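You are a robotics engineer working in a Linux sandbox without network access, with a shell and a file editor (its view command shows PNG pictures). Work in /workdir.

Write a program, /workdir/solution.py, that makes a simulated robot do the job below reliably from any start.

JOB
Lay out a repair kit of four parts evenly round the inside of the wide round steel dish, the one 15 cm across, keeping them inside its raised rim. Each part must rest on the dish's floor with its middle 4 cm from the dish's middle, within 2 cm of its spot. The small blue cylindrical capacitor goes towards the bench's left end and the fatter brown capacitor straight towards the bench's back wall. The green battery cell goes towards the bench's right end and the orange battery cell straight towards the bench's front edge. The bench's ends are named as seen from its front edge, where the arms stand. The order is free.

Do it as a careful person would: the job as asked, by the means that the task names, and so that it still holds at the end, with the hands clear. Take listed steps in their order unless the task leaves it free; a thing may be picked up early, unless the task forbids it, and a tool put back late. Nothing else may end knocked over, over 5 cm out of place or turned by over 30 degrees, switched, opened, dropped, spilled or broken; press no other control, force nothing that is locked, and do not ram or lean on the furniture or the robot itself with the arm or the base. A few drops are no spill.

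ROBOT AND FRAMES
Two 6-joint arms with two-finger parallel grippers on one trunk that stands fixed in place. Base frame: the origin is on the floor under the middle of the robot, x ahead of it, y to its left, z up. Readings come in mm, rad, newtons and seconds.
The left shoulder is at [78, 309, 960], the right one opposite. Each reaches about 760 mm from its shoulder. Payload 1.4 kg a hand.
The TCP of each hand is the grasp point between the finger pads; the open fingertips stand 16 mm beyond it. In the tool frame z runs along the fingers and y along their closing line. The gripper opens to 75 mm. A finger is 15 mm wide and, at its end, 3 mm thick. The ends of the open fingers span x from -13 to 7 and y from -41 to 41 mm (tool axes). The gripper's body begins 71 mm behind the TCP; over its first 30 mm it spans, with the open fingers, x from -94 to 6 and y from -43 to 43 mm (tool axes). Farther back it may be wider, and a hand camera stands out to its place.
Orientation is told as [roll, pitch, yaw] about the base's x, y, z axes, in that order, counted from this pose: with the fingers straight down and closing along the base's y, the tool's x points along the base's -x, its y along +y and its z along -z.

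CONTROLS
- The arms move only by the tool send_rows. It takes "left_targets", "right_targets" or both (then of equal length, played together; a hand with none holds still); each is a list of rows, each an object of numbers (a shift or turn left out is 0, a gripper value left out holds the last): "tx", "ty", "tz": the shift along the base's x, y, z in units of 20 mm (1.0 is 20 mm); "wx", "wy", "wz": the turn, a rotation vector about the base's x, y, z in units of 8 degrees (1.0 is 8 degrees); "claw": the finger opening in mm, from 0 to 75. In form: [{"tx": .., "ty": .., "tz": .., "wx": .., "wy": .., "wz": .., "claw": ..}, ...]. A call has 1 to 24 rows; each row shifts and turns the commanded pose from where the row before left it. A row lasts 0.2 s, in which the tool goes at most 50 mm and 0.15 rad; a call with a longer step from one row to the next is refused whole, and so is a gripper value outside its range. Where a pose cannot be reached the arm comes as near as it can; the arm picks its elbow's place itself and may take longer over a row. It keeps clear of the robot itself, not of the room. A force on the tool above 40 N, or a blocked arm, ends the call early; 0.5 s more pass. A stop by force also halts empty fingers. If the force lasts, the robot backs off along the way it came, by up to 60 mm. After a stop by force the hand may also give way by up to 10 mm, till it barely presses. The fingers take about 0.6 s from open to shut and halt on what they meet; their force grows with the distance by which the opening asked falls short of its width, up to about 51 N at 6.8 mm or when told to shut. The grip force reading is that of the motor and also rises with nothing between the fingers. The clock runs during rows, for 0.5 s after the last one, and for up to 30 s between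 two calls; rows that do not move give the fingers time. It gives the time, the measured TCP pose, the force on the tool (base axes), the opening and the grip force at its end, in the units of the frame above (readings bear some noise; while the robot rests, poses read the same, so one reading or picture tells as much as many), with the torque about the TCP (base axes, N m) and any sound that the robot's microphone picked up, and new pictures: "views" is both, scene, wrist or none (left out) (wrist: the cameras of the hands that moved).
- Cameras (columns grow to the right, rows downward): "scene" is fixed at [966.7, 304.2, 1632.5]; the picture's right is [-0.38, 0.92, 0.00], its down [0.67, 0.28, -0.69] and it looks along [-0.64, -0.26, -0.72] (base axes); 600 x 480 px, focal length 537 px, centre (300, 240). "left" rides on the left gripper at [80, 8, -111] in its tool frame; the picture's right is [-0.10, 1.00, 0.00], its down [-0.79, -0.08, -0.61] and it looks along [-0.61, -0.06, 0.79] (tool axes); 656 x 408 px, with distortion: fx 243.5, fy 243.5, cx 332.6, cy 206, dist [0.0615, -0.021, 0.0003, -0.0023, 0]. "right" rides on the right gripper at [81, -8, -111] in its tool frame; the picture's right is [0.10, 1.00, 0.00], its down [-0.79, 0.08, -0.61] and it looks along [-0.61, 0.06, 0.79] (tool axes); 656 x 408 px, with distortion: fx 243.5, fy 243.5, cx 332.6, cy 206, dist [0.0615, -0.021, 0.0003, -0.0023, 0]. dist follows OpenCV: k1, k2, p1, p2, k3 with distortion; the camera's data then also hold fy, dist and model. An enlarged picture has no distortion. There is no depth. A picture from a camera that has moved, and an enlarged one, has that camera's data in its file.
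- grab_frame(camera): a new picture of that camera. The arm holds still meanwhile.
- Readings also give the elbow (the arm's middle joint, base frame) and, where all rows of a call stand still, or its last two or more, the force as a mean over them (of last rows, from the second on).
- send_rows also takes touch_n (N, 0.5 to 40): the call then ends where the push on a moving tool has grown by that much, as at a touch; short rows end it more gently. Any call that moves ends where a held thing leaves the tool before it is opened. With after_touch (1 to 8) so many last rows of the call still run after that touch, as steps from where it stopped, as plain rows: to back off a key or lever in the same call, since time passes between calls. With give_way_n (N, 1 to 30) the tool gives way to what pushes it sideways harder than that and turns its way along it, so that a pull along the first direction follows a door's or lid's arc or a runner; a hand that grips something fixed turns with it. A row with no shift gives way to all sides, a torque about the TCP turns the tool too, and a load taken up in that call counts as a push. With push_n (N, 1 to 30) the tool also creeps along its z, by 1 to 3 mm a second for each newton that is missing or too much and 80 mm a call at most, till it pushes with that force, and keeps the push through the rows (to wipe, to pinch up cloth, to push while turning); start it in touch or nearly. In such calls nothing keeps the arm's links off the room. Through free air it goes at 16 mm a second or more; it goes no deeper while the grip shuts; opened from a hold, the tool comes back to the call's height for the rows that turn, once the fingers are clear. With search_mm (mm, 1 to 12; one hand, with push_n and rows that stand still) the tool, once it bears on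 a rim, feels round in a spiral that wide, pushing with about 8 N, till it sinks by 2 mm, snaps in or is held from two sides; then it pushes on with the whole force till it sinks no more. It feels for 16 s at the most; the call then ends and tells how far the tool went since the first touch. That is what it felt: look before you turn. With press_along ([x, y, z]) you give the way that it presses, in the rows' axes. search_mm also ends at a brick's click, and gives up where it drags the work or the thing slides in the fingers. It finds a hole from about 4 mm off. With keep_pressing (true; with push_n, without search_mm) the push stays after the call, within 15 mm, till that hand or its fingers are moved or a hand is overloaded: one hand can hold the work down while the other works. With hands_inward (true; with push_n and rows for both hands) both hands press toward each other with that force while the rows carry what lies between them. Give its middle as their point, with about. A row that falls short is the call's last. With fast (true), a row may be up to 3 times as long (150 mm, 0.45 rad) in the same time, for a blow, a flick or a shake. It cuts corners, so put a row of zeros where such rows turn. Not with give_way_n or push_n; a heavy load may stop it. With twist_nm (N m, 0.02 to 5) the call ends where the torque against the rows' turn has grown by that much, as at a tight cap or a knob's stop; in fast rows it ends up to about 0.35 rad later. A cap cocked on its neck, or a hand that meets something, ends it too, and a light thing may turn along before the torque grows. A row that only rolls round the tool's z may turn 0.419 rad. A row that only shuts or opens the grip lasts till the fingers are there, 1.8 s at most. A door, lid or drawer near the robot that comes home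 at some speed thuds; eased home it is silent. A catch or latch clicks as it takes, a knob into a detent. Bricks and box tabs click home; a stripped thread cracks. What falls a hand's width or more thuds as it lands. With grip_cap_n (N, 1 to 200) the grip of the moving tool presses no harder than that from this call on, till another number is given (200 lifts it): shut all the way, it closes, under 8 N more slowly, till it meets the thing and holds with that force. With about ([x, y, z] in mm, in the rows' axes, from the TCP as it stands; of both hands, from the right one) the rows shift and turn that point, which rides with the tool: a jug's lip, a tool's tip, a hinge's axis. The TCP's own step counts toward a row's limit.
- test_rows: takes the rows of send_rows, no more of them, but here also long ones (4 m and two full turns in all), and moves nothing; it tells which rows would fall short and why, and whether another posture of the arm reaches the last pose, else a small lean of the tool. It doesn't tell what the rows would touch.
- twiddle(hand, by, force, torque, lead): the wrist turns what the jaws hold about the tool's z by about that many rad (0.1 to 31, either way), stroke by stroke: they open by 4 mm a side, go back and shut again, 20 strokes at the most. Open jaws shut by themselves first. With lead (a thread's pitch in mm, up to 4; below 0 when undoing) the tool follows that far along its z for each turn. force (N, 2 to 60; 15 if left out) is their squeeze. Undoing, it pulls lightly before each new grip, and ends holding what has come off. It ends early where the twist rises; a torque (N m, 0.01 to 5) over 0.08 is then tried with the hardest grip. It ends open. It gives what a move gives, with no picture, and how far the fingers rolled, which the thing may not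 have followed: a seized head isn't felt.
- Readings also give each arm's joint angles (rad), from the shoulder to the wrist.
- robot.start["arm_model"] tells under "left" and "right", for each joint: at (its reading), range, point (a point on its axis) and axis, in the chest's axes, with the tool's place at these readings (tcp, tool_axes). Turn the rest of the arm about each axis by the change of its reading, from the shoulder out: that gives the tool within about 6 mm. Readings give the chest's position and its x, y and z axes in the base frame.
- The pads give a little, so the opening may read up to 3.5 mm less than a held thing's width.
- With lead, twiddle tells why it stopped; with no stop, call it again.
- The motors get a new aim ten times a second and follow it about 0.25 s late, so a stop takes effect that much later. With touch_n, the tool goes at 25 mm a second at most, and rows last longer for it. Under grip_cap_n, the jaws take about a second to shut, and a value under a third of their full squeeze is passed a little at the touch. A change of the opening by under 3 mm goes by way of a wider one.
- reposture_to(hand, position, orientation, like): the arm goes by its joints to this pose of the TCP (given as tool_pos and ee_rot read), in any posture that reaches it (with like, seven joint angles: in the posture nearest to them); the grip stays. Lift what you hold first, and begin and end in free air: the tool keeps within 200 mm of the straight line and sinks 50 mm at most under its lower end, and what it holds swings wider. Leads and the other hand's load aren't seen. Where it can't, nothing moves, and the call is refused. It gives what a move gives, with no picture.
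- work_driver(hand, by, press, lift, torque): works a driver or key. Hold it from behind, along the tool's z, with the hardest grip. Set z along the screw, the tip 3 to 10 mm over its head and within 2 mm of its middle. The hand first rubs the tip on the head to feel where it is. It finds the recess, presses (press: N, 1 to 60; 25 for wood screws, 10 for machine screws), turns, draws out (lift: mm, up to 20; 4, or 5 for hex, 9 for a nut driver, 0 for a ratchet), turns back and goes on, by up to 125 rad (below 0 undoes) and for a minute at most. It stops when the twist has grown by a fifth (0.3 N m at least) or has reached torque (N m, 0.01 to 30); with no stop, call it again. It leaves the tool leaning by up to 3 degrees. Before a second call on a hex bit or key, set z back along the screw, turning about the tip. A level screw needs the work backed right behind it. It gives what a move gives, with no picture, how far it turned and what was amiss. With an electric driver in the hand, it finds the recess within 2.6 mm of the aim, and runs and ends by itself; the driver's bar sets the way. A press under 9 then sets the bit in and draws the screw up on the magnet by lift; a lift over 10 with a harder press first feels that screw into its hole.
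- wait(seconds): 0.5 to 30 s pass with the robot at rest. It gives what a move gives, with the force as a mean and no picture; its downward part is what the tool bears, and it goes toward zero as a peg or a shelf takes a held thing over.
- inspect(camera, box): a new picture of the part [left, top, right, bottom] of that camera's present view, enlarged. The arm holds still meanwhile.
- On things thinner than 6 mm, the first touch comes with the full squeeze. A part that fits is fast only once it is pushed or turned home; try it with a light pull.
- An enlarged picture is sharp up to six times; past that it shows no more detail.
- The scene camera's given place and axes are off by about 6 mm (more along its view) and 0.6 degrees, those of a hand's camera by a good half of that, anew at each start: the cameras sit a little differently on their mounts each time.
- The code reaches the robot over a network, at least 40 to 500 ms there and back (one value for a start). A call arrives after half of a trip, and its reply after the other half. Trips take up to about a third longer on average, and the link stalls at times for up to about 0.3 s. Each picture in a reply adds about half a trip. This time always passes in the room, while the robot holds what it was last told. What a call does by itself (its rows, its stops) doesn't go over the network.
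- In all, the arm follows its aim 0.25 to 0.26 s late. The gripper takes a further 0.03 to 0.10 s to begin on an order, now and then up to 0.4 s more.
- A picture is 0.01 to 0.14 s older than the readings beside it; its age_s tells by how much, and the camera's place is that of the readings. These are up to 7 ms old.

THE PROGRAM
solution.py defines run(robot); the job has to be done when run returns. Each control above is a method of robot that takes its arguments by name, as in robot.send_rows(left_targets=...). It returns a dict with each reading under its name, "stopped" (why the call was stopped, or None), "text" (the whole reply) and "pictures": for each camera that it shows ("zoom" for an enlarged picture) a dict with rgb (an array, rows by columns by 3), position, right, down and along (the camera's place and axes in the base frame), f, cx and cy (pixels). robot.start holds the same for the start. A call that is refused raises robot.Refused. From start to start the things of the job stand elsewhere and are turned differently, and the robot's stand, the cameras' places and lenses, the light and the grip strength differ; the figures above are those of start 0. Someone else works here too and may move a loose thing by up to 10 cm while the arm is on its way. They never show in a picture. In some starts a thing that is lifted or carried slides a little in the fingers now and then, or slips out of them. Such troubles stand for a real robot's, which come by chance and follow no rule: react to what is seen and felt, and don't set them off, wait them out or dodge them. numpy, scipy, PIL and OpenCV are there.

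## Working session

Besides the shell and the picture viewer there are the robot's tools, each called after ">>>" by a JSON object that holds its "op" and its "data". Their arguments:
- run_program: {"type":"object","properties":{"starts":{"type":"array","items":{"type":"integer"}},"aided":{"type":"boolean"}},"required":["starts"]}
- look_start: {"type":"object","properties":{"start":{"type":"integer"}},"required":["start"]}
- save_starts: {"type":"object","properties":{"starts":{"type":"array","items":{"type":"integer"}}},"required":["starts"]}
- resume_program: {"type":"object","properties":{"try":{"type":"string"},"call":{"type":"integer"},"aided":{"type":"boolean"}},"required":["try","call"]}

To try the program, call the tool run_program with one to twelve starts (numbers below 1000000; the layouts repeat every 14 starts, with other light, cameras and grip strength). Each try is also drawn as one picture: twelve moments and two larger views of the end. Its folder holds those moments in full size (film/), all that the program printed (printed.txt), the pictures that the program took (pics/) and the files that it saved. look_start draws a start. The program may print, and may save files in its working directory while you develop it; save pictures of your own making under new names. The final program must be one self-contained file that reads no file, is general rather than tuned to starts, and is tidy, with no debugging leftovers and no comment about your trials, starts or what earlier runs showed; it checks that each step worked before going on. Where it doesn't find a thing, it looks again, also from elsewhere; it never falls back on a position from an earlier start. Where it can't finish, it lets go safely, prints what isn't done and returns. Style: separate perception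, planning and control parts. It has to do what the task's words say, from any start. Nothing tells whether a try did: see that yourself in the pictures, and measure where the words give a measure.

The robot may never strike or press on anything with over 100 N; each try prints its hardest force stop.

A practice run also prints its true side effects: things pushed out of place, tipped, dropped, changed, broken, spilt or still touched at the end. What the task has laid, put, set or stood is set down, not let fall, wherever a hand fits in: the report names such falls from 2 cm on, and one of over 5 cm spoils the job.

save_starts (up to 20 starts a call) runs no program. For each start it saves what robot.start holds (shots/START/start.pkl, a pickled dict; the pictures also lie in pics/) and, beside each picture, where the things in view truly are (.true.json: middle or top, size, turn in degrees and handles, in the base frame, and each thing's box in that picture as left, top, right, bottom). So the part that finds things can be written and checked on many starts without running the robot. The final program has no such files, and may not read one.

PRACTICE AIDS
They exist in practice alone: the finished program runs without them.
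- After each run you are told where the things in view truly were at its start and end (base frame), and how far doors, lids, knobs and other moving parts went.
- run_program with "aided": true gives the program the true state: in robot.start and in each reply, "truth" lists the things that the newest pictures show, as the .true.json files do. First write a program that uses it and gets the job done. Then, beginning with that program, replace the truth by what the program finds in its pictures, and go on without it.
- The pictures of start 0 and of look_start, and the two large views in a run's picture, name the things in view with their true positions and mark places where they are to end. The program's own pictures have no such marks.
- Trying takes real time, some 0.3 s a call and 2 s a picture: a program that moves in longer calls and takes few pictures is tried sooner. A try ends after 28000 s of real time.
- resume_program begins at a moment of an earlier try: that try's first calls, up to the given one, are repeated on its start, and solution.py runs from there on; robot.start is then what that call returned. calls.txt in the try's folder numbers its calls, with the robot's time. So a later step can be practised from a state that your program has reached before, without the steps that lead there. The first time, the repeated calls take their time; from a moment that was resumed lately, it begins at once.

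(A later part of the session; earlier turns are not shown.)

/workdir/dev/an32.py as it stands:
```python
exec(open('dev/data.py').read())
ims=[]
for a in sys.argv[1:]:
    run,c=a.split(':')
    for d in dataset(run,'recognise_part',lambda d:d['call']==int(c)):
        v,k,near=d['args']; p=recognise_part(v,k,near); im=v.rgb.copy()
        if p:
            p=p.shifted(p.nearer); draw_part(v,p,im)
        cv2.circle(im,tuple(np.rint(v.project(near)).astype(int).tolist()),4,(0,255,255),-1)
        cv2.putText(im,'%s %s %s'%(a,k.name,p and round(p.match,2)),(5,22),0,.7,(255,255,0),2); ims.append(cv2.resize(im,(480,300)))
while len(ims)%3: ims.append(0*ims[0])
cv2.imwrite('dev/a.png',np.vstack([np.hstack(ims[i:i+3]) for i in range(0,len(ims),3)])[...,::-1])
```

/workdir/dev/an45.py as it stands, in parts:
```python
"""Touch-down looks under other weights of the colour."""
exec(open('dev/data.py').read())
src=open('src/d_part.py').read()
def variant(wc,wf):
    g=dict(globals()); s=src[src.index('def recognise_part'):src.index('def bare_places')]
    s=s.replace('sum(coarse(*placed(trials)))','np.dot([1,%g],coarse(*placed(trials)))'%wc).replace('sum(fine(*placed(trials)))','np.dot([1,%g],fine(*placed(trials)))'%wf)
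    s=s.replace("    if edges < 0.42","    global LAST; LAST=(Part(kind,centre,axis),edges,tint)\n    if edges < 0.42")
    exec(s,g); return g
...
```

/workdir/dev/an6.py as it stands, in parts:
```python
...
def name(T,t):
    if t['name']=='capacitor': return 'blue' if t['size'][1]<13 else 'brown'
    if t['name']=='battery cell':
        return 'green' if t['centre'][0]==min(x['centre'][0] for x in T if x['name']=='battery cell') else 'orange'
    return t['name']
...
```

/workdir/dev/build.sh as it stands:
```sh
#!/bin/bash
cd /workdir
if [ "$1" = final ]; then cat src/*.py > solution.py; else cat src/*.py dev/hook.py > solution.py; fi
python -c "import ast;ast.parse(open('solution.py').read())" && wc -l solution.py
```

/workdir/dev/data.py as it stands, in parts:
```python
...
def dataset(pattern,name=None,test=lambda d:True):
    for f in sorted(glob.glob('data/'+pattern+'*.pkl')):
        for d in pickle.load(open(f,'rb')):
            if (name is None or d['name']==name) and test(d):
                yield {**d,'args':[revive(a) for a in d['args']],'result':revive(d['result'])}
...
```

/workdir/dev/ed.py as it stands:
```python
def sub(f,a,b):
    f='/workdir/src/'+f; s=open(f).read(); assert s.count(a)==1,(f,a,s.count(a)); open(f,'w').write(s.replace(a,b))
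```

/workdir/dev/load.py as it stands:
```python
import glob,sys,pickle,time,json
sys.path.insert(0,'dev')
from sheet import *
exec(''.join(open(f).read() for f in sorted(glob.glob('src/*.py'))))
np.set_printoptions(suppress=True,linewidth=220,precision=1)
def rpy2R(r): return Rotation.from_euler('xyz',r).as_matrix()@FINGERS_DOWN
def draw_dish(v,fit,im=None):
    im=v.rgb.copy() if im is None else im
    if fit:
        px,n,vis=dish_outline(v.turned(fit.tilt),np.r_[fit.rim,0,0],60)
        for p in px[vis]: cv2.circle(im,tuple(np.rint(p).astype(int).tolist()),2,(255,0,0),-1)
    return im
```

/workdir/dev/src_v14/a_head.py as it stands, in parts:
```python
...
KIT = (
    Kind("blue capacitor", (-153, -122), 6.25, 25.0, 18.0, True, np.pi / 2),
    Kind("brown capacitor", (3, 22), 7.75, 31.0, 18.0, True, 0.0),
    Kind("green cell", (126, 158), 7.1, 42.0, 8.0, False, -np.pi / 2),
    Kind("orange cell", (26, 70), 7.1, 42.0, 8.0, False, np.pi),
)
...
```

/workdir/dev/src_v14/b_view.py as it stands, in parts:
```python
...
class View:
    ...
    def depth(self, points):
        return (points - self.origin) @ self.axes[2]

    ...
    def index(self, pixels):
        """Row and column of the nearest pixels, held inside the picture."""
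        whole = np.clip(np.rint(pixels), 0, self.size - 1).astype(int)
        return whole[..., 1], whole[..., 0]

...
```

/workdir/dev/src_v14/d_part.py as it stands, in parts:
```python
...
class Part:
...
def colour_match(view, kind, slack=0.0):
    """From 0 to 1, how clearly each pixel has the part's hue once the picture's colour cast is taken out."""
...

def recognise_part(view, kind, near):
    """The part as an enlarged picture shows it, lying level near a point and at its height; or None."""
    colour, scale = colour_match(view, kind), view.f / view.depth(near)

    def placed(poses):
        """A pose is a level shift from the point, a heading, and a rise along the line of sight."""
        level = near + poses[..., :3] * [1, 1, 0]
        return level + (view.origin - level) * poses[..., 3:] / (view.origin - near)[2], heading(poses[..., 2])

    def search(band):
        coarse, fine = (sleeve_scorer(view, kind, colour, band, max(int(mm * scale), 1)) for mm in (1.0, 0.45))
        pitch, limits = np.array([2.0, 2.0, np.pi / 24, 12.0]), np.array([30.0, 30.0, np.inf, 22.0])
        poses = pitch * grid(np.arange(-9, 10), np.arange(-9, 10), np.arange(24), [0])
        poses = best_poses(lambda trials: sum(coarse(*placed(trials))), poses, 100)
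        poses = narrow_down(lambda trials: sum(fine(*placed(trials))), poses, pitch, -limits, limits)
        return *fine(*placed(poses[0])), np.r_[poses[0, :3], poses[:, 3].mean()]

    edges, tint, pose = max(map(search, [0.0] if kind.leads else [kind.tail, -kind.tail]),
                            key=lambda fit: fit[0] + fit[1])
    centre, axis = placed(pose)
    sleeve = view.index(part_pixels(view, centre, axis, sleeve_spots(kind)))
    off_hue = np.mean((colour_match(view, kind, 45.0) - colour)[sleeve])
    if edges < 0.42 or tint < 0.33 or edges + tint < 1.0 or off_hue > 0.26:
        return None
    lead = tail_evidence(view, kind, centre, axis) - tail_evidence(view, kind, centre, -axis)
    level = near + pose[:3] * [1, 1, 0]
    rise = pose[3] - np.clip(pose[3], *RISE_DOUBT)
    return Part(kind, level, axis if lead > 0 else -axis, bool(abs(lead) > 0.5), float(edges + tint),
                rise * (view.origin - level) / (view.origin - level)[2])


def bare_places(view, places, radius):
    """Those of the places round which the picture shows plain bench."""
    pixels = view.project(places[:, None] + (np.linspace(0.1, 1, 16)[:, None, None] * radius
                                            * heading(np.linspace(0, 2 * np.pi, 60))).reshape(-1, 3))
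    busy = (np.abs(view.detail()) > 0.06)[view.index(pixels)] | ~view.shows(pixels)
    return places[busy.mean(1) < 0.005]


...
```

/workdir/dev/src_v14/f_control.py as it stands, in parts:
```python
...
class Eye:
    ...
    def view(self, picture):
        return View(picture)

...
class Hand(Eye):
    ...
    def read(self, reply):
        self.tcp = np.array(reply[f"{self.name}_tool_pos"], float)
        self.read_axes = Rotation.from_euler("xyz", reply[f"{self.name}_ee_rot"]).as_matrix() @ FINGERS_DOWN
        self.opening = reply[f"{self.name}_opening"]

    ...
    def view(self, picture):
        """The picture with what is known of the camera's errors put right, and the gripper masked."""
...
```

View /workdir/dev/a.png

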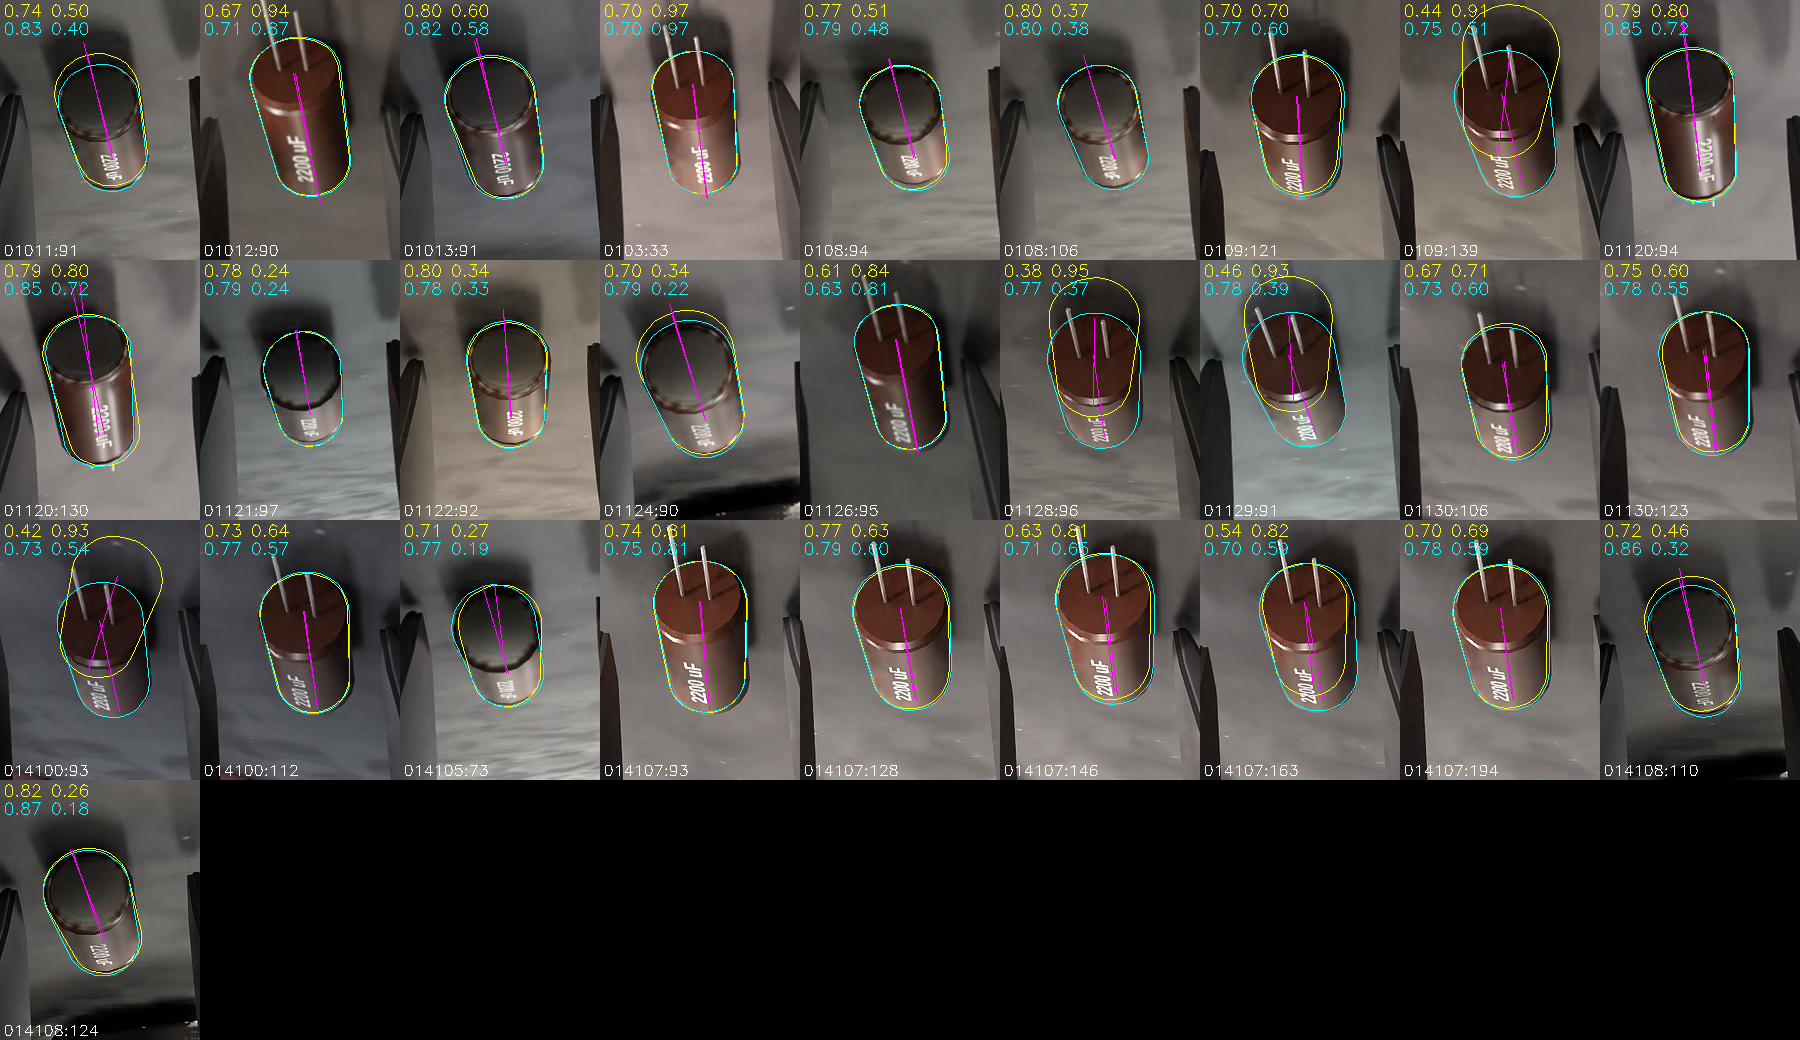

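View /workdir/dev/b.png

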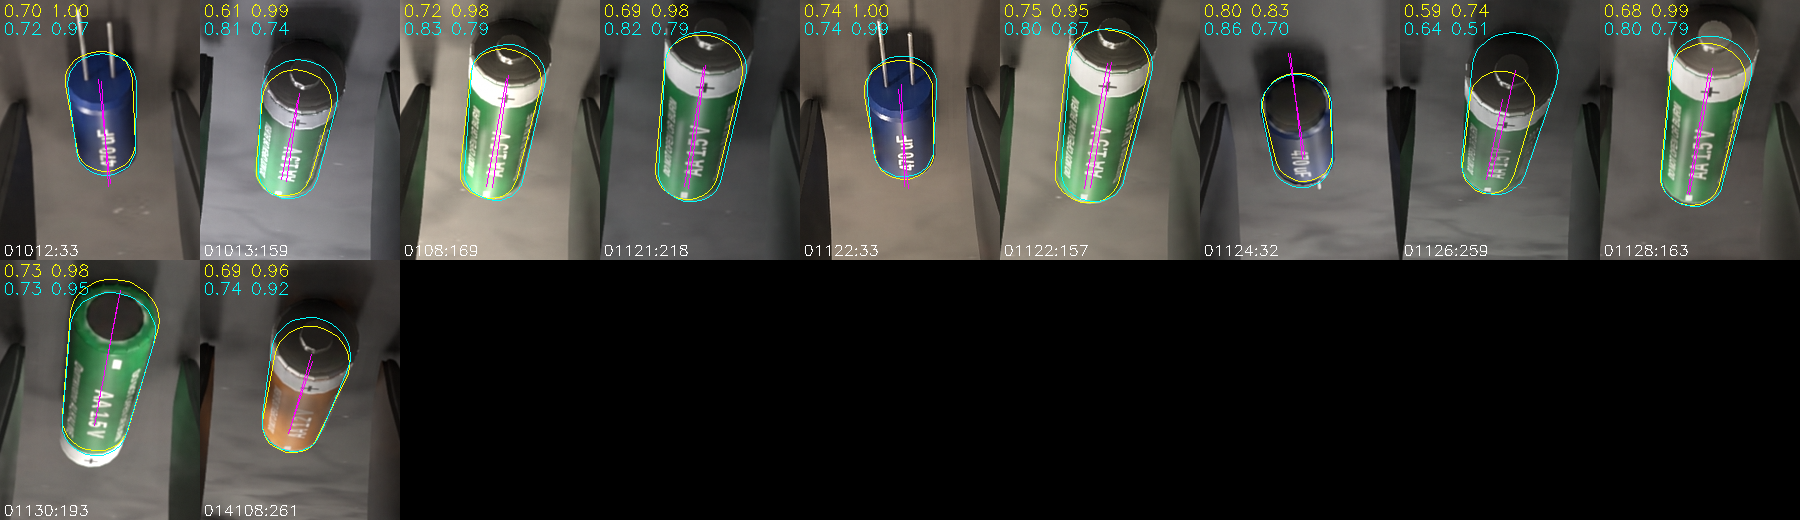

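```bash
cd /workdir; export OMP_NUM_THREADS=1 OPENBLAS_NUM_THREADS=1; cat > dev/an46.py <<'E'
"""All capacitor looks (and wrong kinds on other parts) under other weights of the colour."""
exec(open('dev/data.py').read())
src=open('dev/src_v14/d_part.py').read()
def variant(wc,wf):
    g=dict(globals()); s=src[src.index('def recognise_part'):src.index('def bare_places')]
    s=s.replace('sum(coarse(*placed(trials)))','np.dot([1,%g],coarse(*placed(trials)))'%wc).replace('sum(fine(*placed(trials)))','np.dot([1,%g],fine(*placed(trials)))'%wf)
    s=s.replace("    if edges < 0.42","    global LAST; LAST=(near+pose[:3]*[1,1,0],axis,edges,tint,off_hue,pose[3],centre)\n    if edges < 0.42")
    exec(s,g); return g
V=[variant(1,1),variant(.4,.4)]
part=int(sys.argv[1]); out=[]; seen=set(); n=0
for pat in('009','010','011','014'):
  for d in dataset(pat,'recognise_part'):
    v,k,near=d['args']
    key=(d['run'],k.name,d['camera'],tuple(np.round(near[:2]/10)),tuple(np.round(v.origin/20)))
    if key in seen: continue
    seen.add(key); wrong=False
    if not k.leads:
        if k.name[:3]!='ora' or not d['result']: continue
        k=KIT[1]; wrong=True
    n+=1
    if n%2!=part: continue
    R=[]
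    for g in V: p=g['recognise_part'](v,k,near); R.append((p is not None,)+g['LAST'])
    out.append(dict(run=d['run'],call=d['call'],cam=d['camera'],kind=k.name[:3],wrong=wrong,near=near,R=R,truth=d['truth']))
pickle.dump(out,open('data/an46_%d.p'%part,'wb'))
E
(python dev/an46.py 0 & python dev/an46.py 1; wait); cat > dev/an47.py <<'E'
import pickle,numpy as np
np.set_printoptions(suppress=True,precision=2,linewidth=200)
D=sum((pickle.load(open('data/an46_%d.p'%i,'rb')) for i in(0,1)),[]); print(len(D))
f=lambda r:'%d e%.2f t%.2f o%.2f r%.0f'%(r[0],r[3],r[4],r[5],r[6])
for d in sorted(D,key=lambda d:(d['wrong'],d['cam']=='scene',d['run'],d['call'])):
    a,b=d['R']; dist=np.linalg.norm(a[1]-b[1]); ang=np.degrees(np.arccos(min(1,abs(a[2]@b[2]))))
    if d['wrong']: show=b[5]<0.3 and b[4]>0.12
    else: show=(a[0] and (not b[0] or dist>4 or ang>8)) or (not a[0] and b[4]>0.12 and b[3]+b[4]>0.8 and b[5]<0.3)
    if show: print(d['run'],d['call'],d['cam'],d['kind'],'WRONG' if d['wrong'] else '','|',f(a),'|',f(b),'| d%.1f a%.0f'%(dist,ang))
E
python dev/an47.py
```

```text
617
009_start7 98 left bro  | 0 e0.73 t0.30 o0.02 r-4 | 0 e0.76 t0.25 o0.01 r-3 | d1.3 a0
009_start7 102 left bro  | 1 e0.69 t0.42 o0.02 r-5 | 0 e0.74 t0.33 o0.04 r-4 | d0.6 a0
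009_start7 114 left bro  | 0 e0.73 t0.28 o0.03 r-1 | 0 e0.79 t0.17 o0.01 r-1 | d4.7 a0
009_start9 162 right bro  | 0 e0.43 t0.54 o0.00 r-21 | 0 e0.49 t0.41 o0.02 r-4 | d1.1 a18
009_start9 163 right bro  | 0 e0.44 t0.50 o0.01 r-18 | 0 e0.47 t0.45 o0.00 r-10 | d1.0 a4
009_start9 168 right bro  | 1 e0.57 t0.46 o0.02 r-2 | 0 e0.59 t0.40 o0.01 r-10 | d0.6 a0
010_start9 412 left bro  | 1 e0.72 t0.34 o0.03 r-5 | 0 e0.73 t0.31 o0.07 r-5 | d0.2 a1
011_start21 97 left bro  | 0 e0.78 t0.24 o0.02 r-3 | 0 e0.78 t0.23 o0.02 r-3 | d0.1 a0
011_start24 90 left bro  | 1 e0.70 t0.34 o0.00 r2 | 0 e0.81 t0.19 o0.00 r1 | d4.3 a0
011_start28 96 left bro  | 0 e0.38 t0.95 o0.00 r-7 | 1 e0.77 t0.40 o0.02 r-0 | d16.1 a3
011_start29 91 left bro  | 1 e0.46 t0.93 o0.00 r-8 | 1 e0.77 t0.40 o0.02 r1 | d18.3 a6
011_start30 225 right bro  | 1 e0.46 t0.80 o0.00 r-22 | 1 e0.60 t0.60 o0.00 r-13 | d4.6 a12
011_start30 226 right bro  | 1 e0.48 t0.80 o0.00 r-21 | 1 e0.59 t0.60 o0.00 r-12 | d4.2 a14
011_start30 299 right bro  | 1 e0.52 t0.75 o0.00 r-22 | 1 e0.67 t0.57 o0.00 r-17 | d2.7 a11
014_start100 93 left bro  | 1 e0.42 t0.93 o0.00 r-5 | 1 e0.70 t0.61 o0.00 r-1 | d18.0 a11
014_start100 207 right bro  | 1 e0.47 t0.88 o0.00 r-22 | 1 e0.66 t0.61 o0.00 r-16 | d3.7 a10
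014_start105 73 left bro  | 0 e0.71 t0.27 o0.01 r-3 | 0 e0.77 t0.18 o0.03 r-2 | d0.3 a3
014_start107 163 left bro  | 1 e0.54 t0.82 o0.00 r-5 | 1 e0.71 t0.58 o0.00 r3 | d4.3 a2
014_start108 102 left bro  | 1 e0.78 t0.77 o0.02 r3 | 1 e0.84 t0.65 o0.02 r3 | d4.1 a1
014_start108 124 left bro  | 0 e0.82 t0.26 o0.00 r0 | 0 e0.85 t0.23 o0.01 r1 | d0.7 a1
```

```bash
cd /workdir; export OMP_NUM_THREADS=1 OPENBLAS_NUM_THREADS=1; python - <<'E'
import pickle,numpy as np
D=sum((pickle.load(open('data/an46_%d.p'%i,'rb')) for i in(0,1)),[])
f=lambda r:'%d e%.2f t%.2f o%.2f r%.0f'%(r[0],r[3],r[4],r[5],r[6])
N=[d for d in D if not d['R'][0][0] and not d['wrong']]
print(len(N))
for d in sorted(N,key=lambda d:-d['R'][1][3]-d['R'][1][4])[:32]: print(d['run'],d['call'],d['cam'],d['kind'],f(d['R'][1]))
W=[d for d in D if d['wrong']]; print(len(W),'wrong: min off_hue with tint>0.1',sorted(round(d['R'][1][5],2) for d in W if d['R'][1][4]>0.1)[:6])
E
cat > dev/an48.py <<'E'
exec(open('dev/data.py').read())
src=open('dev/src_v14/d_part.py').read(); s=src[src.index('def recognise_part'):src.index('def bare_places')]
exec(s.replace("    if edges < 0.42","    global LAST; LAST=(edges,tint,off_hue)\n    if edges < 0.42"))
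for pat in('009','010','011','014'):
  for d in dataset(pat,'recognise_part',lambda d:d['result'] is None and d['args'][1][1]>1):
    v,k,near=d['args']; recognise_part(v,k,near); print(d['run'],d['call'],d['camera'],k.name,np.round(LAST,2).tolist())
E
python dev/an48.py
```

```text
13
011_start28 96 left bro 1 e0.77 t0.40 o0.02 r-0
014_start108 124 left bro 0 e0.85 t0.23 o0.01 r1
011_start21 97 left bro 0 e0.78 t0.23 o0.02 r-3
009_start7 98 left bro 0 e0.76 t0.25 o0.01 r-3
014_start105 73 left bro 0 e0.77 t0.18 o0.03 r-2
009_start7 114 left bro 0 e0.79 t0.17 o0.01 r-1
009_start9 163 right bro 0 e0.47 t0.45 o0.00 r-10
009_start9 162 right bro 0 e0.49 t0.41 o0.02 r-4
010_start12 251 right bro 0 e0.71 t0.07 o0.72 r-15
010_start9 424 left bro 0 e0.50 t0.24 o0.00 r2
010_start9 425 left bro 0 e0.68 t0.06 o0.84 r-18
011_start26 311 left bro 0 e0.58 t0.09 o0.62 r-14
009_start8 142 right bro 0 e0.50 t0.00 o0.00 r-5
177 wrong: min off_hue with tint>0.1 [np.float64(0.33), np.float64(0.39), np.float64(0.43), np.float64(0.44), np.float64(0.48), np.float64(0.53)]
009_start9 7 scene green cell [0.33, 0.39, 0.0]
009_start9 55 scene green cell [0.32, 0.39, 0.0]
009_start9 110 scene green cell [0.34, 0.39, 0.0]
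010_start12 143 right green cell [0.26, 0.37, 0.0]
010_start12 150 right green cell [0.42, 0.38, 0.0]
010_start12 157 right green cell [0.3, 0.43, 0.0]
010_start12 164 right green cell [0.39, 0.53, 0.0]
010_start12 176 right orange cell [0.33, 0.52, 0.0]
010_start12 262 right green cell [0.34, 0.73, 0.0]
010_start9 7 scene green cell [0.33, 0.39, 0.0]
010_start9 93 scene green cell [0.33, 0.39, 0.0]
010_start9 179 scene green cell [0.33, 0.39, 0.0]
011_start26 183 right orange cell [0.38, 0.63, 0.0]
014_start107 7 scene green cell [0.47, 0.41, 0.0]
014_start107 72 scene green cell [0.45, 0.43, 0.03]
014_start107 106 scene green cell [0.46, 0.41, 0.0]
014_start107 173 scene green cell [0.48, 0.39, 0.0]
014_start107 234 scene green cell [0.46, 0.42, 0.0]
```

```bash
cd /workdir; cat > /tmp/e.py <<'E'
exec(open('dev/ed.py').read())
sub('d_part.py','''    colour, scale = colour_match(view, kind), view.f / view.depth(near)
''','''    colour, scale = colour_match(view, kind), view.f / view.depth(near)
    weights = np.array([1.0, 0.4 if kind.leads else 1.0])    # of edges and colour; a capacitor's gloss pales its side
''')
sub('d_part.py','sum(coarse(*placed(trials)))','weights @ coarse(*placed(trials))')
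sub('d_part.py','sum(fine(*placed(trials)))','weights @ fine(*placed(trials))')
sub('d_part.py','tint < 0.33 or edges + tint < 1.0','tint < 0.15 or edges + tint < 0.95')
E
python /tmp/e.py; awk 'length>120{print FILENAME": "FNR": "length}' src/*.py; python dev/an32.py 014_start107:163 014_start100:93 014_start108:124 014_start105:73 011_start26:183 010_start12:262 010_start12:164 009_start9:162 010_start9:424; cat dev/pl4.py | head -40
```

```text
exec(open('dev/pl1.py').read().split("if __name__=='__main__':\n  d,L")[0].replace(",0,True)",",True)"))
d,L=lay(0); Hs=[H(d,s) for s in('left','right')]
def helds(k):
    out=[]
    for side in(1,-1):
        for deg in(14,20,26,32,37):
            p=Part(k,np.array([480.,300,850+k.radius]),heading(-np.pi/2),True)
            g=plan_grasp(Hs[0],Layout(np.array([500.,-200,892]),{}),p,side,np.radians(deg)); out.append(g.gripped())
    return out
HE={k:helds(k) for k in KIT}
for x in range(int(sys.argv[1]),int(sys.argv[2]),25):
    row=[]
    for y in range(0,241,60):
        Lay=Layout(np.array([x,y,892.]),{})
        row.append(' '.join('%3.0f'%min(plan_placing(h,Lay,he).cost for h in Hs for he in HE[k][::1]) for k in KIT))
    print(x,' | '.join(row),flush=True)
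```

View /workdir/dev/a.png

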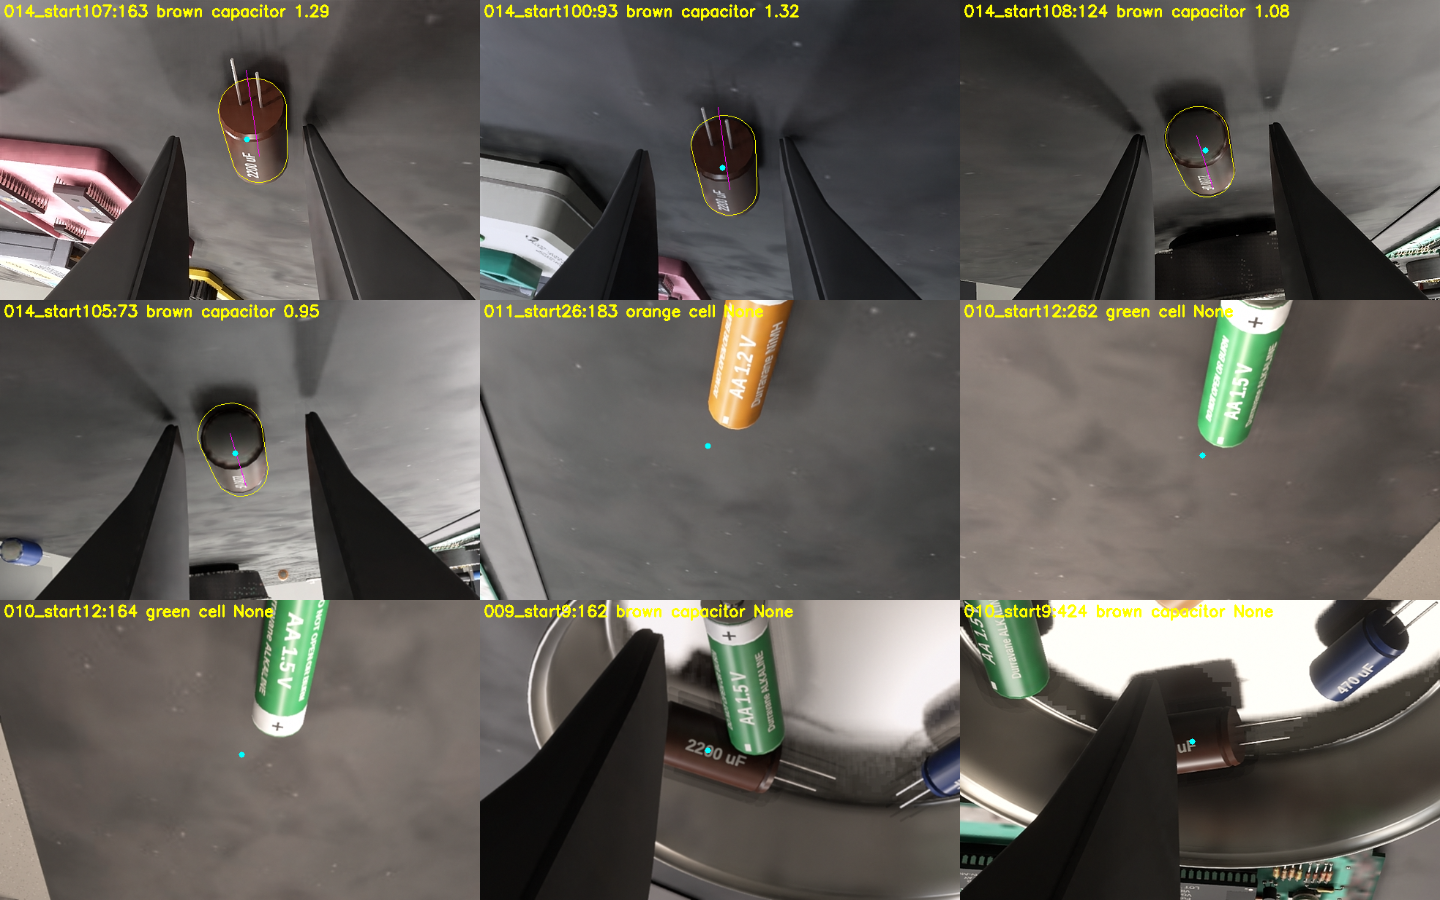

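```bash
cd /workdir; dev/build.sh
```

```text
1541 solution.py
```

>>> {"op": "run_program", "data": {"starts": [112,113,119,121,133,135,147,149,122,116]}}

```text
start 112: the program ran to its end; ended at 430 s after 277 calls; force stops 0; side effects: none; picture: runs/015_start112/film.png
truly, at the start (base frame, mm): capacitor middle [480.0, 373.0, 856.0], turned -90.0 degrees; steel parts dish middle [469.0, -108.0, 871.0], turned -90.0 degrees; capacitor middle [517.0, 297.0, 858.0], turned -90.0 degrees; battery cell middle [481.0, -326.0, 857.0], turned -90.0 degrees; battery cell middle [545.0, -325.0, 857.0], turned -90.0 degrees; windowed chip middle [653.0, 478.0, 859.0], turned -92.0 degrees; spare memory chip middle [652.0, 535.0, 858.0], turned -95.0 degrees; blue wiping cloth middle [474.0, 778.0, 851.0]; tester socket lever middle [685.0, 389.0, 901.0], turned to 0.0 degrees (shut 0.0, open 85.0); chip tray middle [672.0, 500.0, 854.0], turned -90.0 degrees; windowed chip middle [691.0, 478.0, 859.0], turned -87.0 degrees
truly, at the end (base frame, mm): capacitor middle [471.0, -70.0, 870.0], turned 149.0 degrees; steel parts dish middle [469.0, -108.0, 871.0], turned -90.0 degrees; capacitor middle [512.0, -114.0, 872.0], turned -70.0 degrees; battery cell middle [471.0, -147.0, 871.0], turned 170.0 degrees; battery cell middle [428.0, -108.0, 871.0], turned 101.0 degrees; red test probe middle [634.0, -366.0, 856.0], turned -90.0 degrees
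truly, parts that move: tester socket lever turns from 0 (shut) to 85 (open) degrees: 0 at the start, 0 to 0 on the way, 0 at the end; colour trimmer turns from 0 (shut) to 240 (open) degrees: 40 at the start, 40 to 40 on the way, 40 at the end; test key slides from 0 (shut) to 2 (open) mm: -0 at the start, -0 to -0 on the way, -0 at the end; eraser timer dial turns from 0 (shut) to 270 (open) degrees: 0 at the start, 0 to 0 on the way, 0 at the end
All four parts lie on their spots.
calls 277 time 426.9 cpu 91

start 113: the program ran to its end; ended at 448 s after 279 calls; force stops 0; side effects: none; picture: runs/015_start113/film.png
truly, at the start (base frame, mm): capacitor middle [491.0, 282.0, 856.0], turned -90.0 degrees; steel parts dish middle [499.0, -81.0, 871.0], turned -90.0 degrees; capacitor middle [519.0, 393.0, 858.0], turned -90.0 degrees; battery cell middle [468.0, -274.0, 857.0], turned -90.0 degrees; battery cell middle [596.0, -253.0, 857.0], turned -90.0 degrees; windowed chip middle [653.0, 528.0, 859.0], turned -92.0 degrees; tester socket lever middle [685.0, 439.0, 901.0], turned to 0.0 degrees (shut 0.0, open 85.0); chip tray middle [672.0, 550.0, 854.0], turned -90.0 degrees
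truly, at the end (base frame, mm): capacitor middle [498.0, -48.0, 870.0], turned -173.0 degrees; steel parts dish middle [499.0, -81.0, 871.0], turned -90.0 degrees; capacitor middle [541.0, -84.0, 872.0], turned 99.0 degrees; battery cell middle [497.0, -120.0, 871.0], turned 167.0 degrees; battery cell middle [454.0, -83.0, 871.0], turned -93.0 degrees
truly, parts that move: tester socket lever turns from 0 (shut) to 85 (open) degrees: 0 at the start, 0 to 0 on the way, 0 at the end; test key slides from 0 (shut) to 2 (open) mm: -0 at the start, -0 to -0 on the way, -0 at the end; eraser timer dial turns from 0 (shut) to 270 (open) degrees: 0 at the start, 0 to 0 on the way, 0 at the end; colour trimmer turns from 0 (shut) to 240 (open) degrees: 40 at the start, 40 to 40 on the way, 40 at the end
All four parts lie on their spots.
calls 279 time 446.5 cpu 88

start 119: the program ran to its end; ended at 374 s after 270 calls; force stops 0; side effects: none; picture: runs/015_start119/film.png
truly, at the start (base frame, mm): capacitor middle [380.0, 174.0, 856.0], turned -90.0 degrees; steel parts dish middle [428.0, -138.0, 871.0], turned -90.0 degrees; capacitor middle [498.0, 310.0, 858.0], turned -90.0 degrees; battery cell middle [441.0, -365.0, 857.0], turned -90.0 degrees; battery cell middle [524.0, -376.0, 857.0], turned -90.0 degrees; tester socket lever middle [685.0, 339.0, 901.0], turned to 0.0 degrees (shut 0.0, open 85.0); windowed chip middle [653.0, 428.0, 859.0], turned -92.0 degrees; test key middle [692.0, 280.0, 878.0], slid to -0.0 (shut 0.0, open 2.0); spare memory chip middle [652.0, 485.0, 858.0], turned -95.0 degrees; chip tray middle [672.0, 450.0, 854.0], turned -90.0 degrees; windowed chip middle [691.0, 428.0, 859.0], turned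 -87.0 degrees; memory chip tester middle [718.0, 310.0, 872.0], turned -90.0 degrees
truly, at the end (base frame, mm): capacitor middle [431.0, -99.0, 870.0], turned 9.0 degrees; steel parts dish middle [428.0, -138.0, 871.0], turned -90.0 degrees; capacitor middle [470.0, -144.0, 872.0], turned -70.0 degrees; battery cell middle [429.0, -177.0, 871.0], turned -8.0 degrees; battery cell middle [384.0, -140.0, 871.0], turned 102.0 degrees; red test probe middle [634.0, -416.0, 856.0], turned -90.0 degrees
truly, parts that move: tester socket lever turns from 0 (shut) to 85 (open) degrees: 0 at the start, 0 to 0 on the way, 0 at the end; test key slides from 0 (shut) to 2 (open) mm: -0 at the start, -0 to -0 on the way, -0 at the end; eraser timer dial turns from 0 (shut) to 270 (open) degrees: 0 at the start, 0 to 0 on the way, 0 at the end
All four parts lie on their spots.
calls 270 time 373.0 cpu 88

start 121: the program ran to its end; ended at 438 s after 308 calls; force stops 0; side effects: none; picture: runs/015_start121/film.png
truly, at the start (base frame, mm): capacitor middle [555.0, 286.0, 856.0], turned -90.0 degrees; steel parts dish middle [555.0, 69.0, 871.0], turned -90.0 degrees; capacitor middle [615.0, 393.0, 858.0], turned -90.0 degrees; battery cell middle [554.0, -290.0, 857.0], turned -90.0 degrees; battery cell middle [581.0, -276.0, 857.0], turned -90.0 degrees; blue wiping cloth middle [524.0, 778.0, 851.0]
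truly, at the end (base frame, mm): capacitor middle [551.0, 108.0, 870.0], turned 180.0 degrees; steel parts dish middle [555.0, 69.0, 871.0], turned -90.0 degrees; capacitor middle [596.0, 70.0, 872.0], turned 100.0 degrees; battery cell middle [561.0, 32.0, 871.0], turned 40.0 degrees; battery cell middle [519.0, 68.0, 871.0], turned -140.0 degrees
truly, parts that move: colour trimmer turns from 0 (shut) to 240 (open) degrees: 40 at the start, 40 to 40 on the way, 40 at the end; test key slides from 0 (shut) to 2 (open) mm: -0 at the start, -0 to -0 on the way, -0 at the end; tester socket lever turns from 0 (shut) to 85 (open) degrees: 0 at the start, 0 to 0 on the way, 0 at the end; eraser timer dial turns from 0 (shut) to 270 (open) degrees: 0 at the start, 0 to 0 on the way, 0 at the end
All four parts lie on their spots.
calls 308 time 436.4 cpu 96

start 133: the program ran to its end; ended at 369 s after 271 calls; force stops 0; side effects: none; picture: runs/015_start133/film.png
truly, at the start (base frame, mm): capacitor middle [380.0, 174.0, 856.0], turned -90.0 degrees; steel parts dish middle [428.0, -138.0, 871.0], turned -90.0 degrees; capacitor middle [498.0, 310.0, 858.0], turned -90.0 degrees; battery cell middle [441.0, -365.0, 857.0], turned -90.0 degrees; battery cell middle [524.0, -376.0, 857.0], turned -90.0 degrees; tester socket lever middle [685.0, 339.0, 901.0], turned to 0.0 degrees (shut 0.0, open 85.0); windowed chip middle [653.0, 428.0, 859.0], turned -92.0 degrees; test key middle [692.0, 280.0, 878.0], slid to -0.0 (shut 0.0, open 2.0); spare memory chip middle [652.0, 485.0, 858.0], turned -95.0 degrees; chip tray middle [672.0, 450.0, 854.0], turned -90.0 degrees; windowed chip middle [691.0, 428.0, 859.0], turned -87.0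 degrees; memory chip tester middle [718.0, 310.0, 872.0], turned -90.0 degrees
truly, at the end (base frame, mm): capacitor middle [431.0, -103.0, 870.0], turned -1.0 degrees; steel parts dish middle [428.0, -138.0, 871.0], turned -90.0 degrees; capacitor middle [469.0, -142.0, 872.0], turned -68.0 degrees; battery cell middle [427.0, -177.0, 871.0], turned 172.0 degrees; battery cell middle [387.0, -139.0, 871.0], turned 91.0 degrees; red test probe middle [634.0, -416.0, 856.0], turned -90.0 degrees
truly, parts that move: tester socket lever turns from 0 (shut) to 85 (open) degrees: 0 at the start, 0 to 0 on the way, 0 at the end; test key slides from 0 (shut) to 2 (open) mm: -0 at the start, -0 to -0 on the way, -0 at the end; eraser timer dial turns from 0 (shut) to 270 (open) degrees: 0 at the start, 0 to 0 on the way, 0 at the end
All four parts lie on their spots.
calls 271 time 367.6 cpu 89

start 135: the program ran to its end; ended at 435 s after 294 calls; force stops 0; side effects: none; picture: runs/015_start135/film.png
truly, at the start (base frame, mm): capacitor middle [555.0, 286.0, 856.0], turned -90.0 degrees; steel parts dish middle [555.0, 69.0, 871.0], turned -90.0 degrees; capacitor middle [615.0, 393.0, 858.0], turned -90.0 degrees; battery cell middle [554.0, -290.0, 857.0], turned -90.0 degrees; battery cell middle [581.0, -276.0, 857.0], turned -90.0 degrees; blue wiping cloth middle [524.0, 778.0, 851.0]
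truly, at the end (base frame, mm): capacitor middle [564.0, 109.0, 870.0], turned 0.0 degrees; steel parts dish middle [555.0, 69.0, 871.0], turned -90.0 degrees; capacitor middle [592.0, 66.0, 872.0], turned 117.0 degrees; battery cell middle [557.0, 35.0, 871.0], turned 164.0 degrees; battery cell middle [517.0, 75.0, 871.0], turned -137.0 degrees
truly, parts that move: test key slides from 0 (shut) to 2 (open) mm: -0 at the start, -0 to -0 on the way, -0 at the end; tester socket lever turns from 0 (shut) to 85 (open) degrees: 0 at the start, 0 to 0 on the way, 0 at the end; colour trimmer turns from 0 (shut) to 240 (open) degrees: 40 at the start, 40 to 40 on the way, 40 at the end; eraser timer dial turns from 0 (shut) to 270 (open) degrees: 0 at the start, 0 to 0 on the way, 0 at the end
All four parts lie on their spots.
calls 294 time 434.1 cpu 93

start 147: the program ran to its end; ended at 443 s after 273 calls; force stops 0; side effects: none; picture: runs/015_start147/film.png
truly, at the start (base frame, mm): capacitor middle [380.0, 174.0, 856.0], turned -90.0 degrees; steel parts dish middle [428.0, -138.0, 871.0], turned -90.0 degrees; capacitor middle [498.0, 310.0, 858.0], turned -90.0 degrees; battery cell middle [441.0, -365.0, 857.0], turned -90.0 degrees; battery cell middle [524.0, -376.0, 857.0], turned -90.0 degrees; windowed chip middle [653.0, 428.0, 859.0], turned -92.0 degrees; spare memory chip middle [652.0, 485.0, 858.0], turned -95.0 degrees; blue wiping cloth middle [474.0, 728.0, 851.0]; chip tray middle [672.0, 450.0, 854.0], turned -90.0 degrees; tester socket lever middle [685.0, 339.0, 901.0], turned to 0.0 degrees (shut 0.0, open 85.0); windowed chip middle [691.0, 428.0, 859.0], turned -87.0 degrees; spare memory chip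 middle [692.0, 485.0, 858.0], turned -86.0 degrees; test key middle [692.0, 280.0, 878.0], slid to -0.0 (shut 0.0, open 2.0); flux brush middle [642.0, 650.0, 860.0], turned -86.0 degrees
truly, at the end (base frame, mm): capacitor middle [425.0, -98.0, 870.0], turned -176.0 degrees; steel parts dish middle [428.0, -138.0, 871.0], turned -90.0 degrees; capacitor middle [470.0, -143.0, 872.0], turned -71.0 degrees; battery cell middle [431.0, -178.0, 871.0], turned -7.0 degrees; battery cell middle [385.0, -137.0, 871.0], turned 91.0 degrees; red test probe middle [634.0, -416.0, 856.0], turned -90.0 degrees
truly, parts that move: tester socket lever turns from 0 (shut) to 85 (open) degrees: 0 at the start, 0 to 0 on the way, 0 at the end; test key slides from 0 (shut) to 2 (open) mm: -0 at the start, -0 to -0 on the way, -0 at the end; colour trimmer turns from 0 (shut) to 240 (open) degrees: 40 at the start, 40 to 40 on the way, 40 at the end
All four parts lie on their spots.
calls 273 time 440.4 cpu 92

start 149: the program ran to its end; ended at 521 s after 345 calls; force stops 0; side effects: none; picture: runs/015_start149/film.png
truly, at the start (base frame, mm): capacitor middle [555.0, 286.0, 856.0], turned -90.0 degrees; steel parts dish middle [555.0, 69.0, 871.0], turned -90.0 degrees; capacitor middle [615.0, 393.0, 858.0], turned -90.0 degrees; battery cell middle [554.0, -290.0, 857.0], turned -90.0 degrees; battery cell middle [581.0, -276.0, 857.0], turned -90.0 degrees; blue wiping cloth middle [524.0, 778.0, 851.0]
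truly, at the end (base frame, mm): capacitor middle [550.0, 109.0, 870.0], turned 180.0 degrees; steel parts dish middle [555.0, 69.0, 871.0], turned -90.0 degrees; capacitor middle [592.0, 68.0, 872.0], turned 106.0 degrees; battery cell middle [555.0, 31.0, 871.0], turned -13.0 degrees; battery cell middle [524.0, 71.0, 871.0], turned -152.0 degrees
truly, parts that move: test key slides from 0 (shut) to 2 (open) mm: -0 at the start, -0 to -0 on the way, -0 at the end; colour trimmer turns from 0 (shut) to 240 (open) degrees: 40 at the start, 40 to 40 on the way, 40 at the end; tester socket lever turns from 0 (shut) to 85 (open) degrees: 0 at the start, 0 to 0 on the way, 0 at the end; eraser timer dial turns from 0 (shut) to 270 (open) degrees: 0 at the start, 0 to 0 on the way, 0 at the end
All four parts lie on their spots.
calls 345 time 518.8 cpu 123

start 122: the program ran to its end; ended at 418 s after 268 calls; force stops 0; side effects: none; picture: runs/015_start122/film.png
truly, at the start (base frame, mm): capacitor middle [484.0, 230.0, 856.0], turned -90.0 degrees; steel parts dish middle [564.0, 29.0, 871.0], turned -90.0 degrees; capacitor middle [557.0, 205.0, 858.0], turned -90.0 degrees; battery cell middle [391.0, -283.0, 857.0], turned -90.0 degrees; battery cell middle [476.0, -265.0, 857.0], turned -90.0 degrees; blue wiping cloth middle [474.0, 778.0, 851.0]; windowed chip middle [653.0, 478.0, 859.0], turned -92.0 degrees; spare memory chip middle [652.0, 535.0, 858.0], turned -95.0 degrees; tester socket lever middle [685.0, 389.0, 901.0], turned to 0.0 degrees (shut 0.0, open 85.0); chip tray middle [672.0, 500.0, 854.0], turned -90.0 degrees
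truly, at the end (base frame, mm): capacitor middle [565.0, 70.0, 870.0], turned 21.0 degrees; steel parts dish middle [564.0, 29.0, 871.0], turned -90.0 degrees; capacitor middle [609.0, 27.0, 872.0], turned -71.0 degrees; battery cell middle [560.0, -6.0, 871.0], turned -160.0 degrees; battery cell middle [532.0, 32.0, 871.0], turned -71.0 degrees; red test probe middle [634.0, -366.0, 856.0], turned -90.0 degrees
truly, parts that move: tester socket lever turns from 0 (shut) to 85 (open) degrees: 0 at the start, 0 to 0 on the way, 0 at the end; colour trimmer turns from 0 (shut) to 240 (open) degrees: 40 at the start, 40 to 40 on the way, 40 at the end; test key slides from 0 (shut) to 2 (open) mm: -0 at the start, -0 to -0 on the way, -0 at the end
All four parts lie on their spots.
calls 268 time 414.5 cpu 91

start 116: the program ran to its end; ended at 389 s after 277 calls; force stops 0; side effects: none; picture: runs/015_start116/film.png
truly, at the start (base frame, mm): capacitor middle [508.0, 259.0, 856.0], turned -90.0 degrees; steel parts dish middle [477.0, 76.0, 871.0], turned -90.0 degrees; capacitor middle [549.0, 244.0, 858.0], turned -90.0 degrees; battery cell middle [407.0, -265.0, 857.0], turned -90.0 degrees; battery cell middle [570.0, -247.0, 857.0], turned -90.0 degrees; windowed chip middle [653.0, 528.0, 859.0], turned -92.0 degrees; spare memory chip middle [652.0, 585.0, 858.0], turned -95.0 degrees; blue wiping cloth middle [474.0, 828.0, 851.0]
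truly, at the end (base frame, mm): capacitor middle [480.0, 116.0, 870.0], turned 10.0 degrees; steel parts dish middle [477.0, 76.0, 871.0], turned -90.0 degrees; capacitor middle [518.0, 74.0, 872.0], turned -80.0 degrees; battery cell middle [486.0, 36.0, 871.0], turned -179.0 degrees; battery cell middle [439.0, 78.0, 871.0], turned -109.0 degrees
truly, parts that move: test key slides from 0 (shut) to 2 (open) mm: -0 at the start, -0 to -0 on the way, -0 at the end; tester socket lever turns from 0 (shut) to 85 (open) degrees: 0 at the start, 0 to 0 on the way, 0 at the end; colour trimmer turns from 0 (shut) to 240 (open) degrees: 40 at the start, 40 to 40 on the way, 40 at the end
All four parts lie on their spots.
calls 277 time 387.6 cpu 92
```

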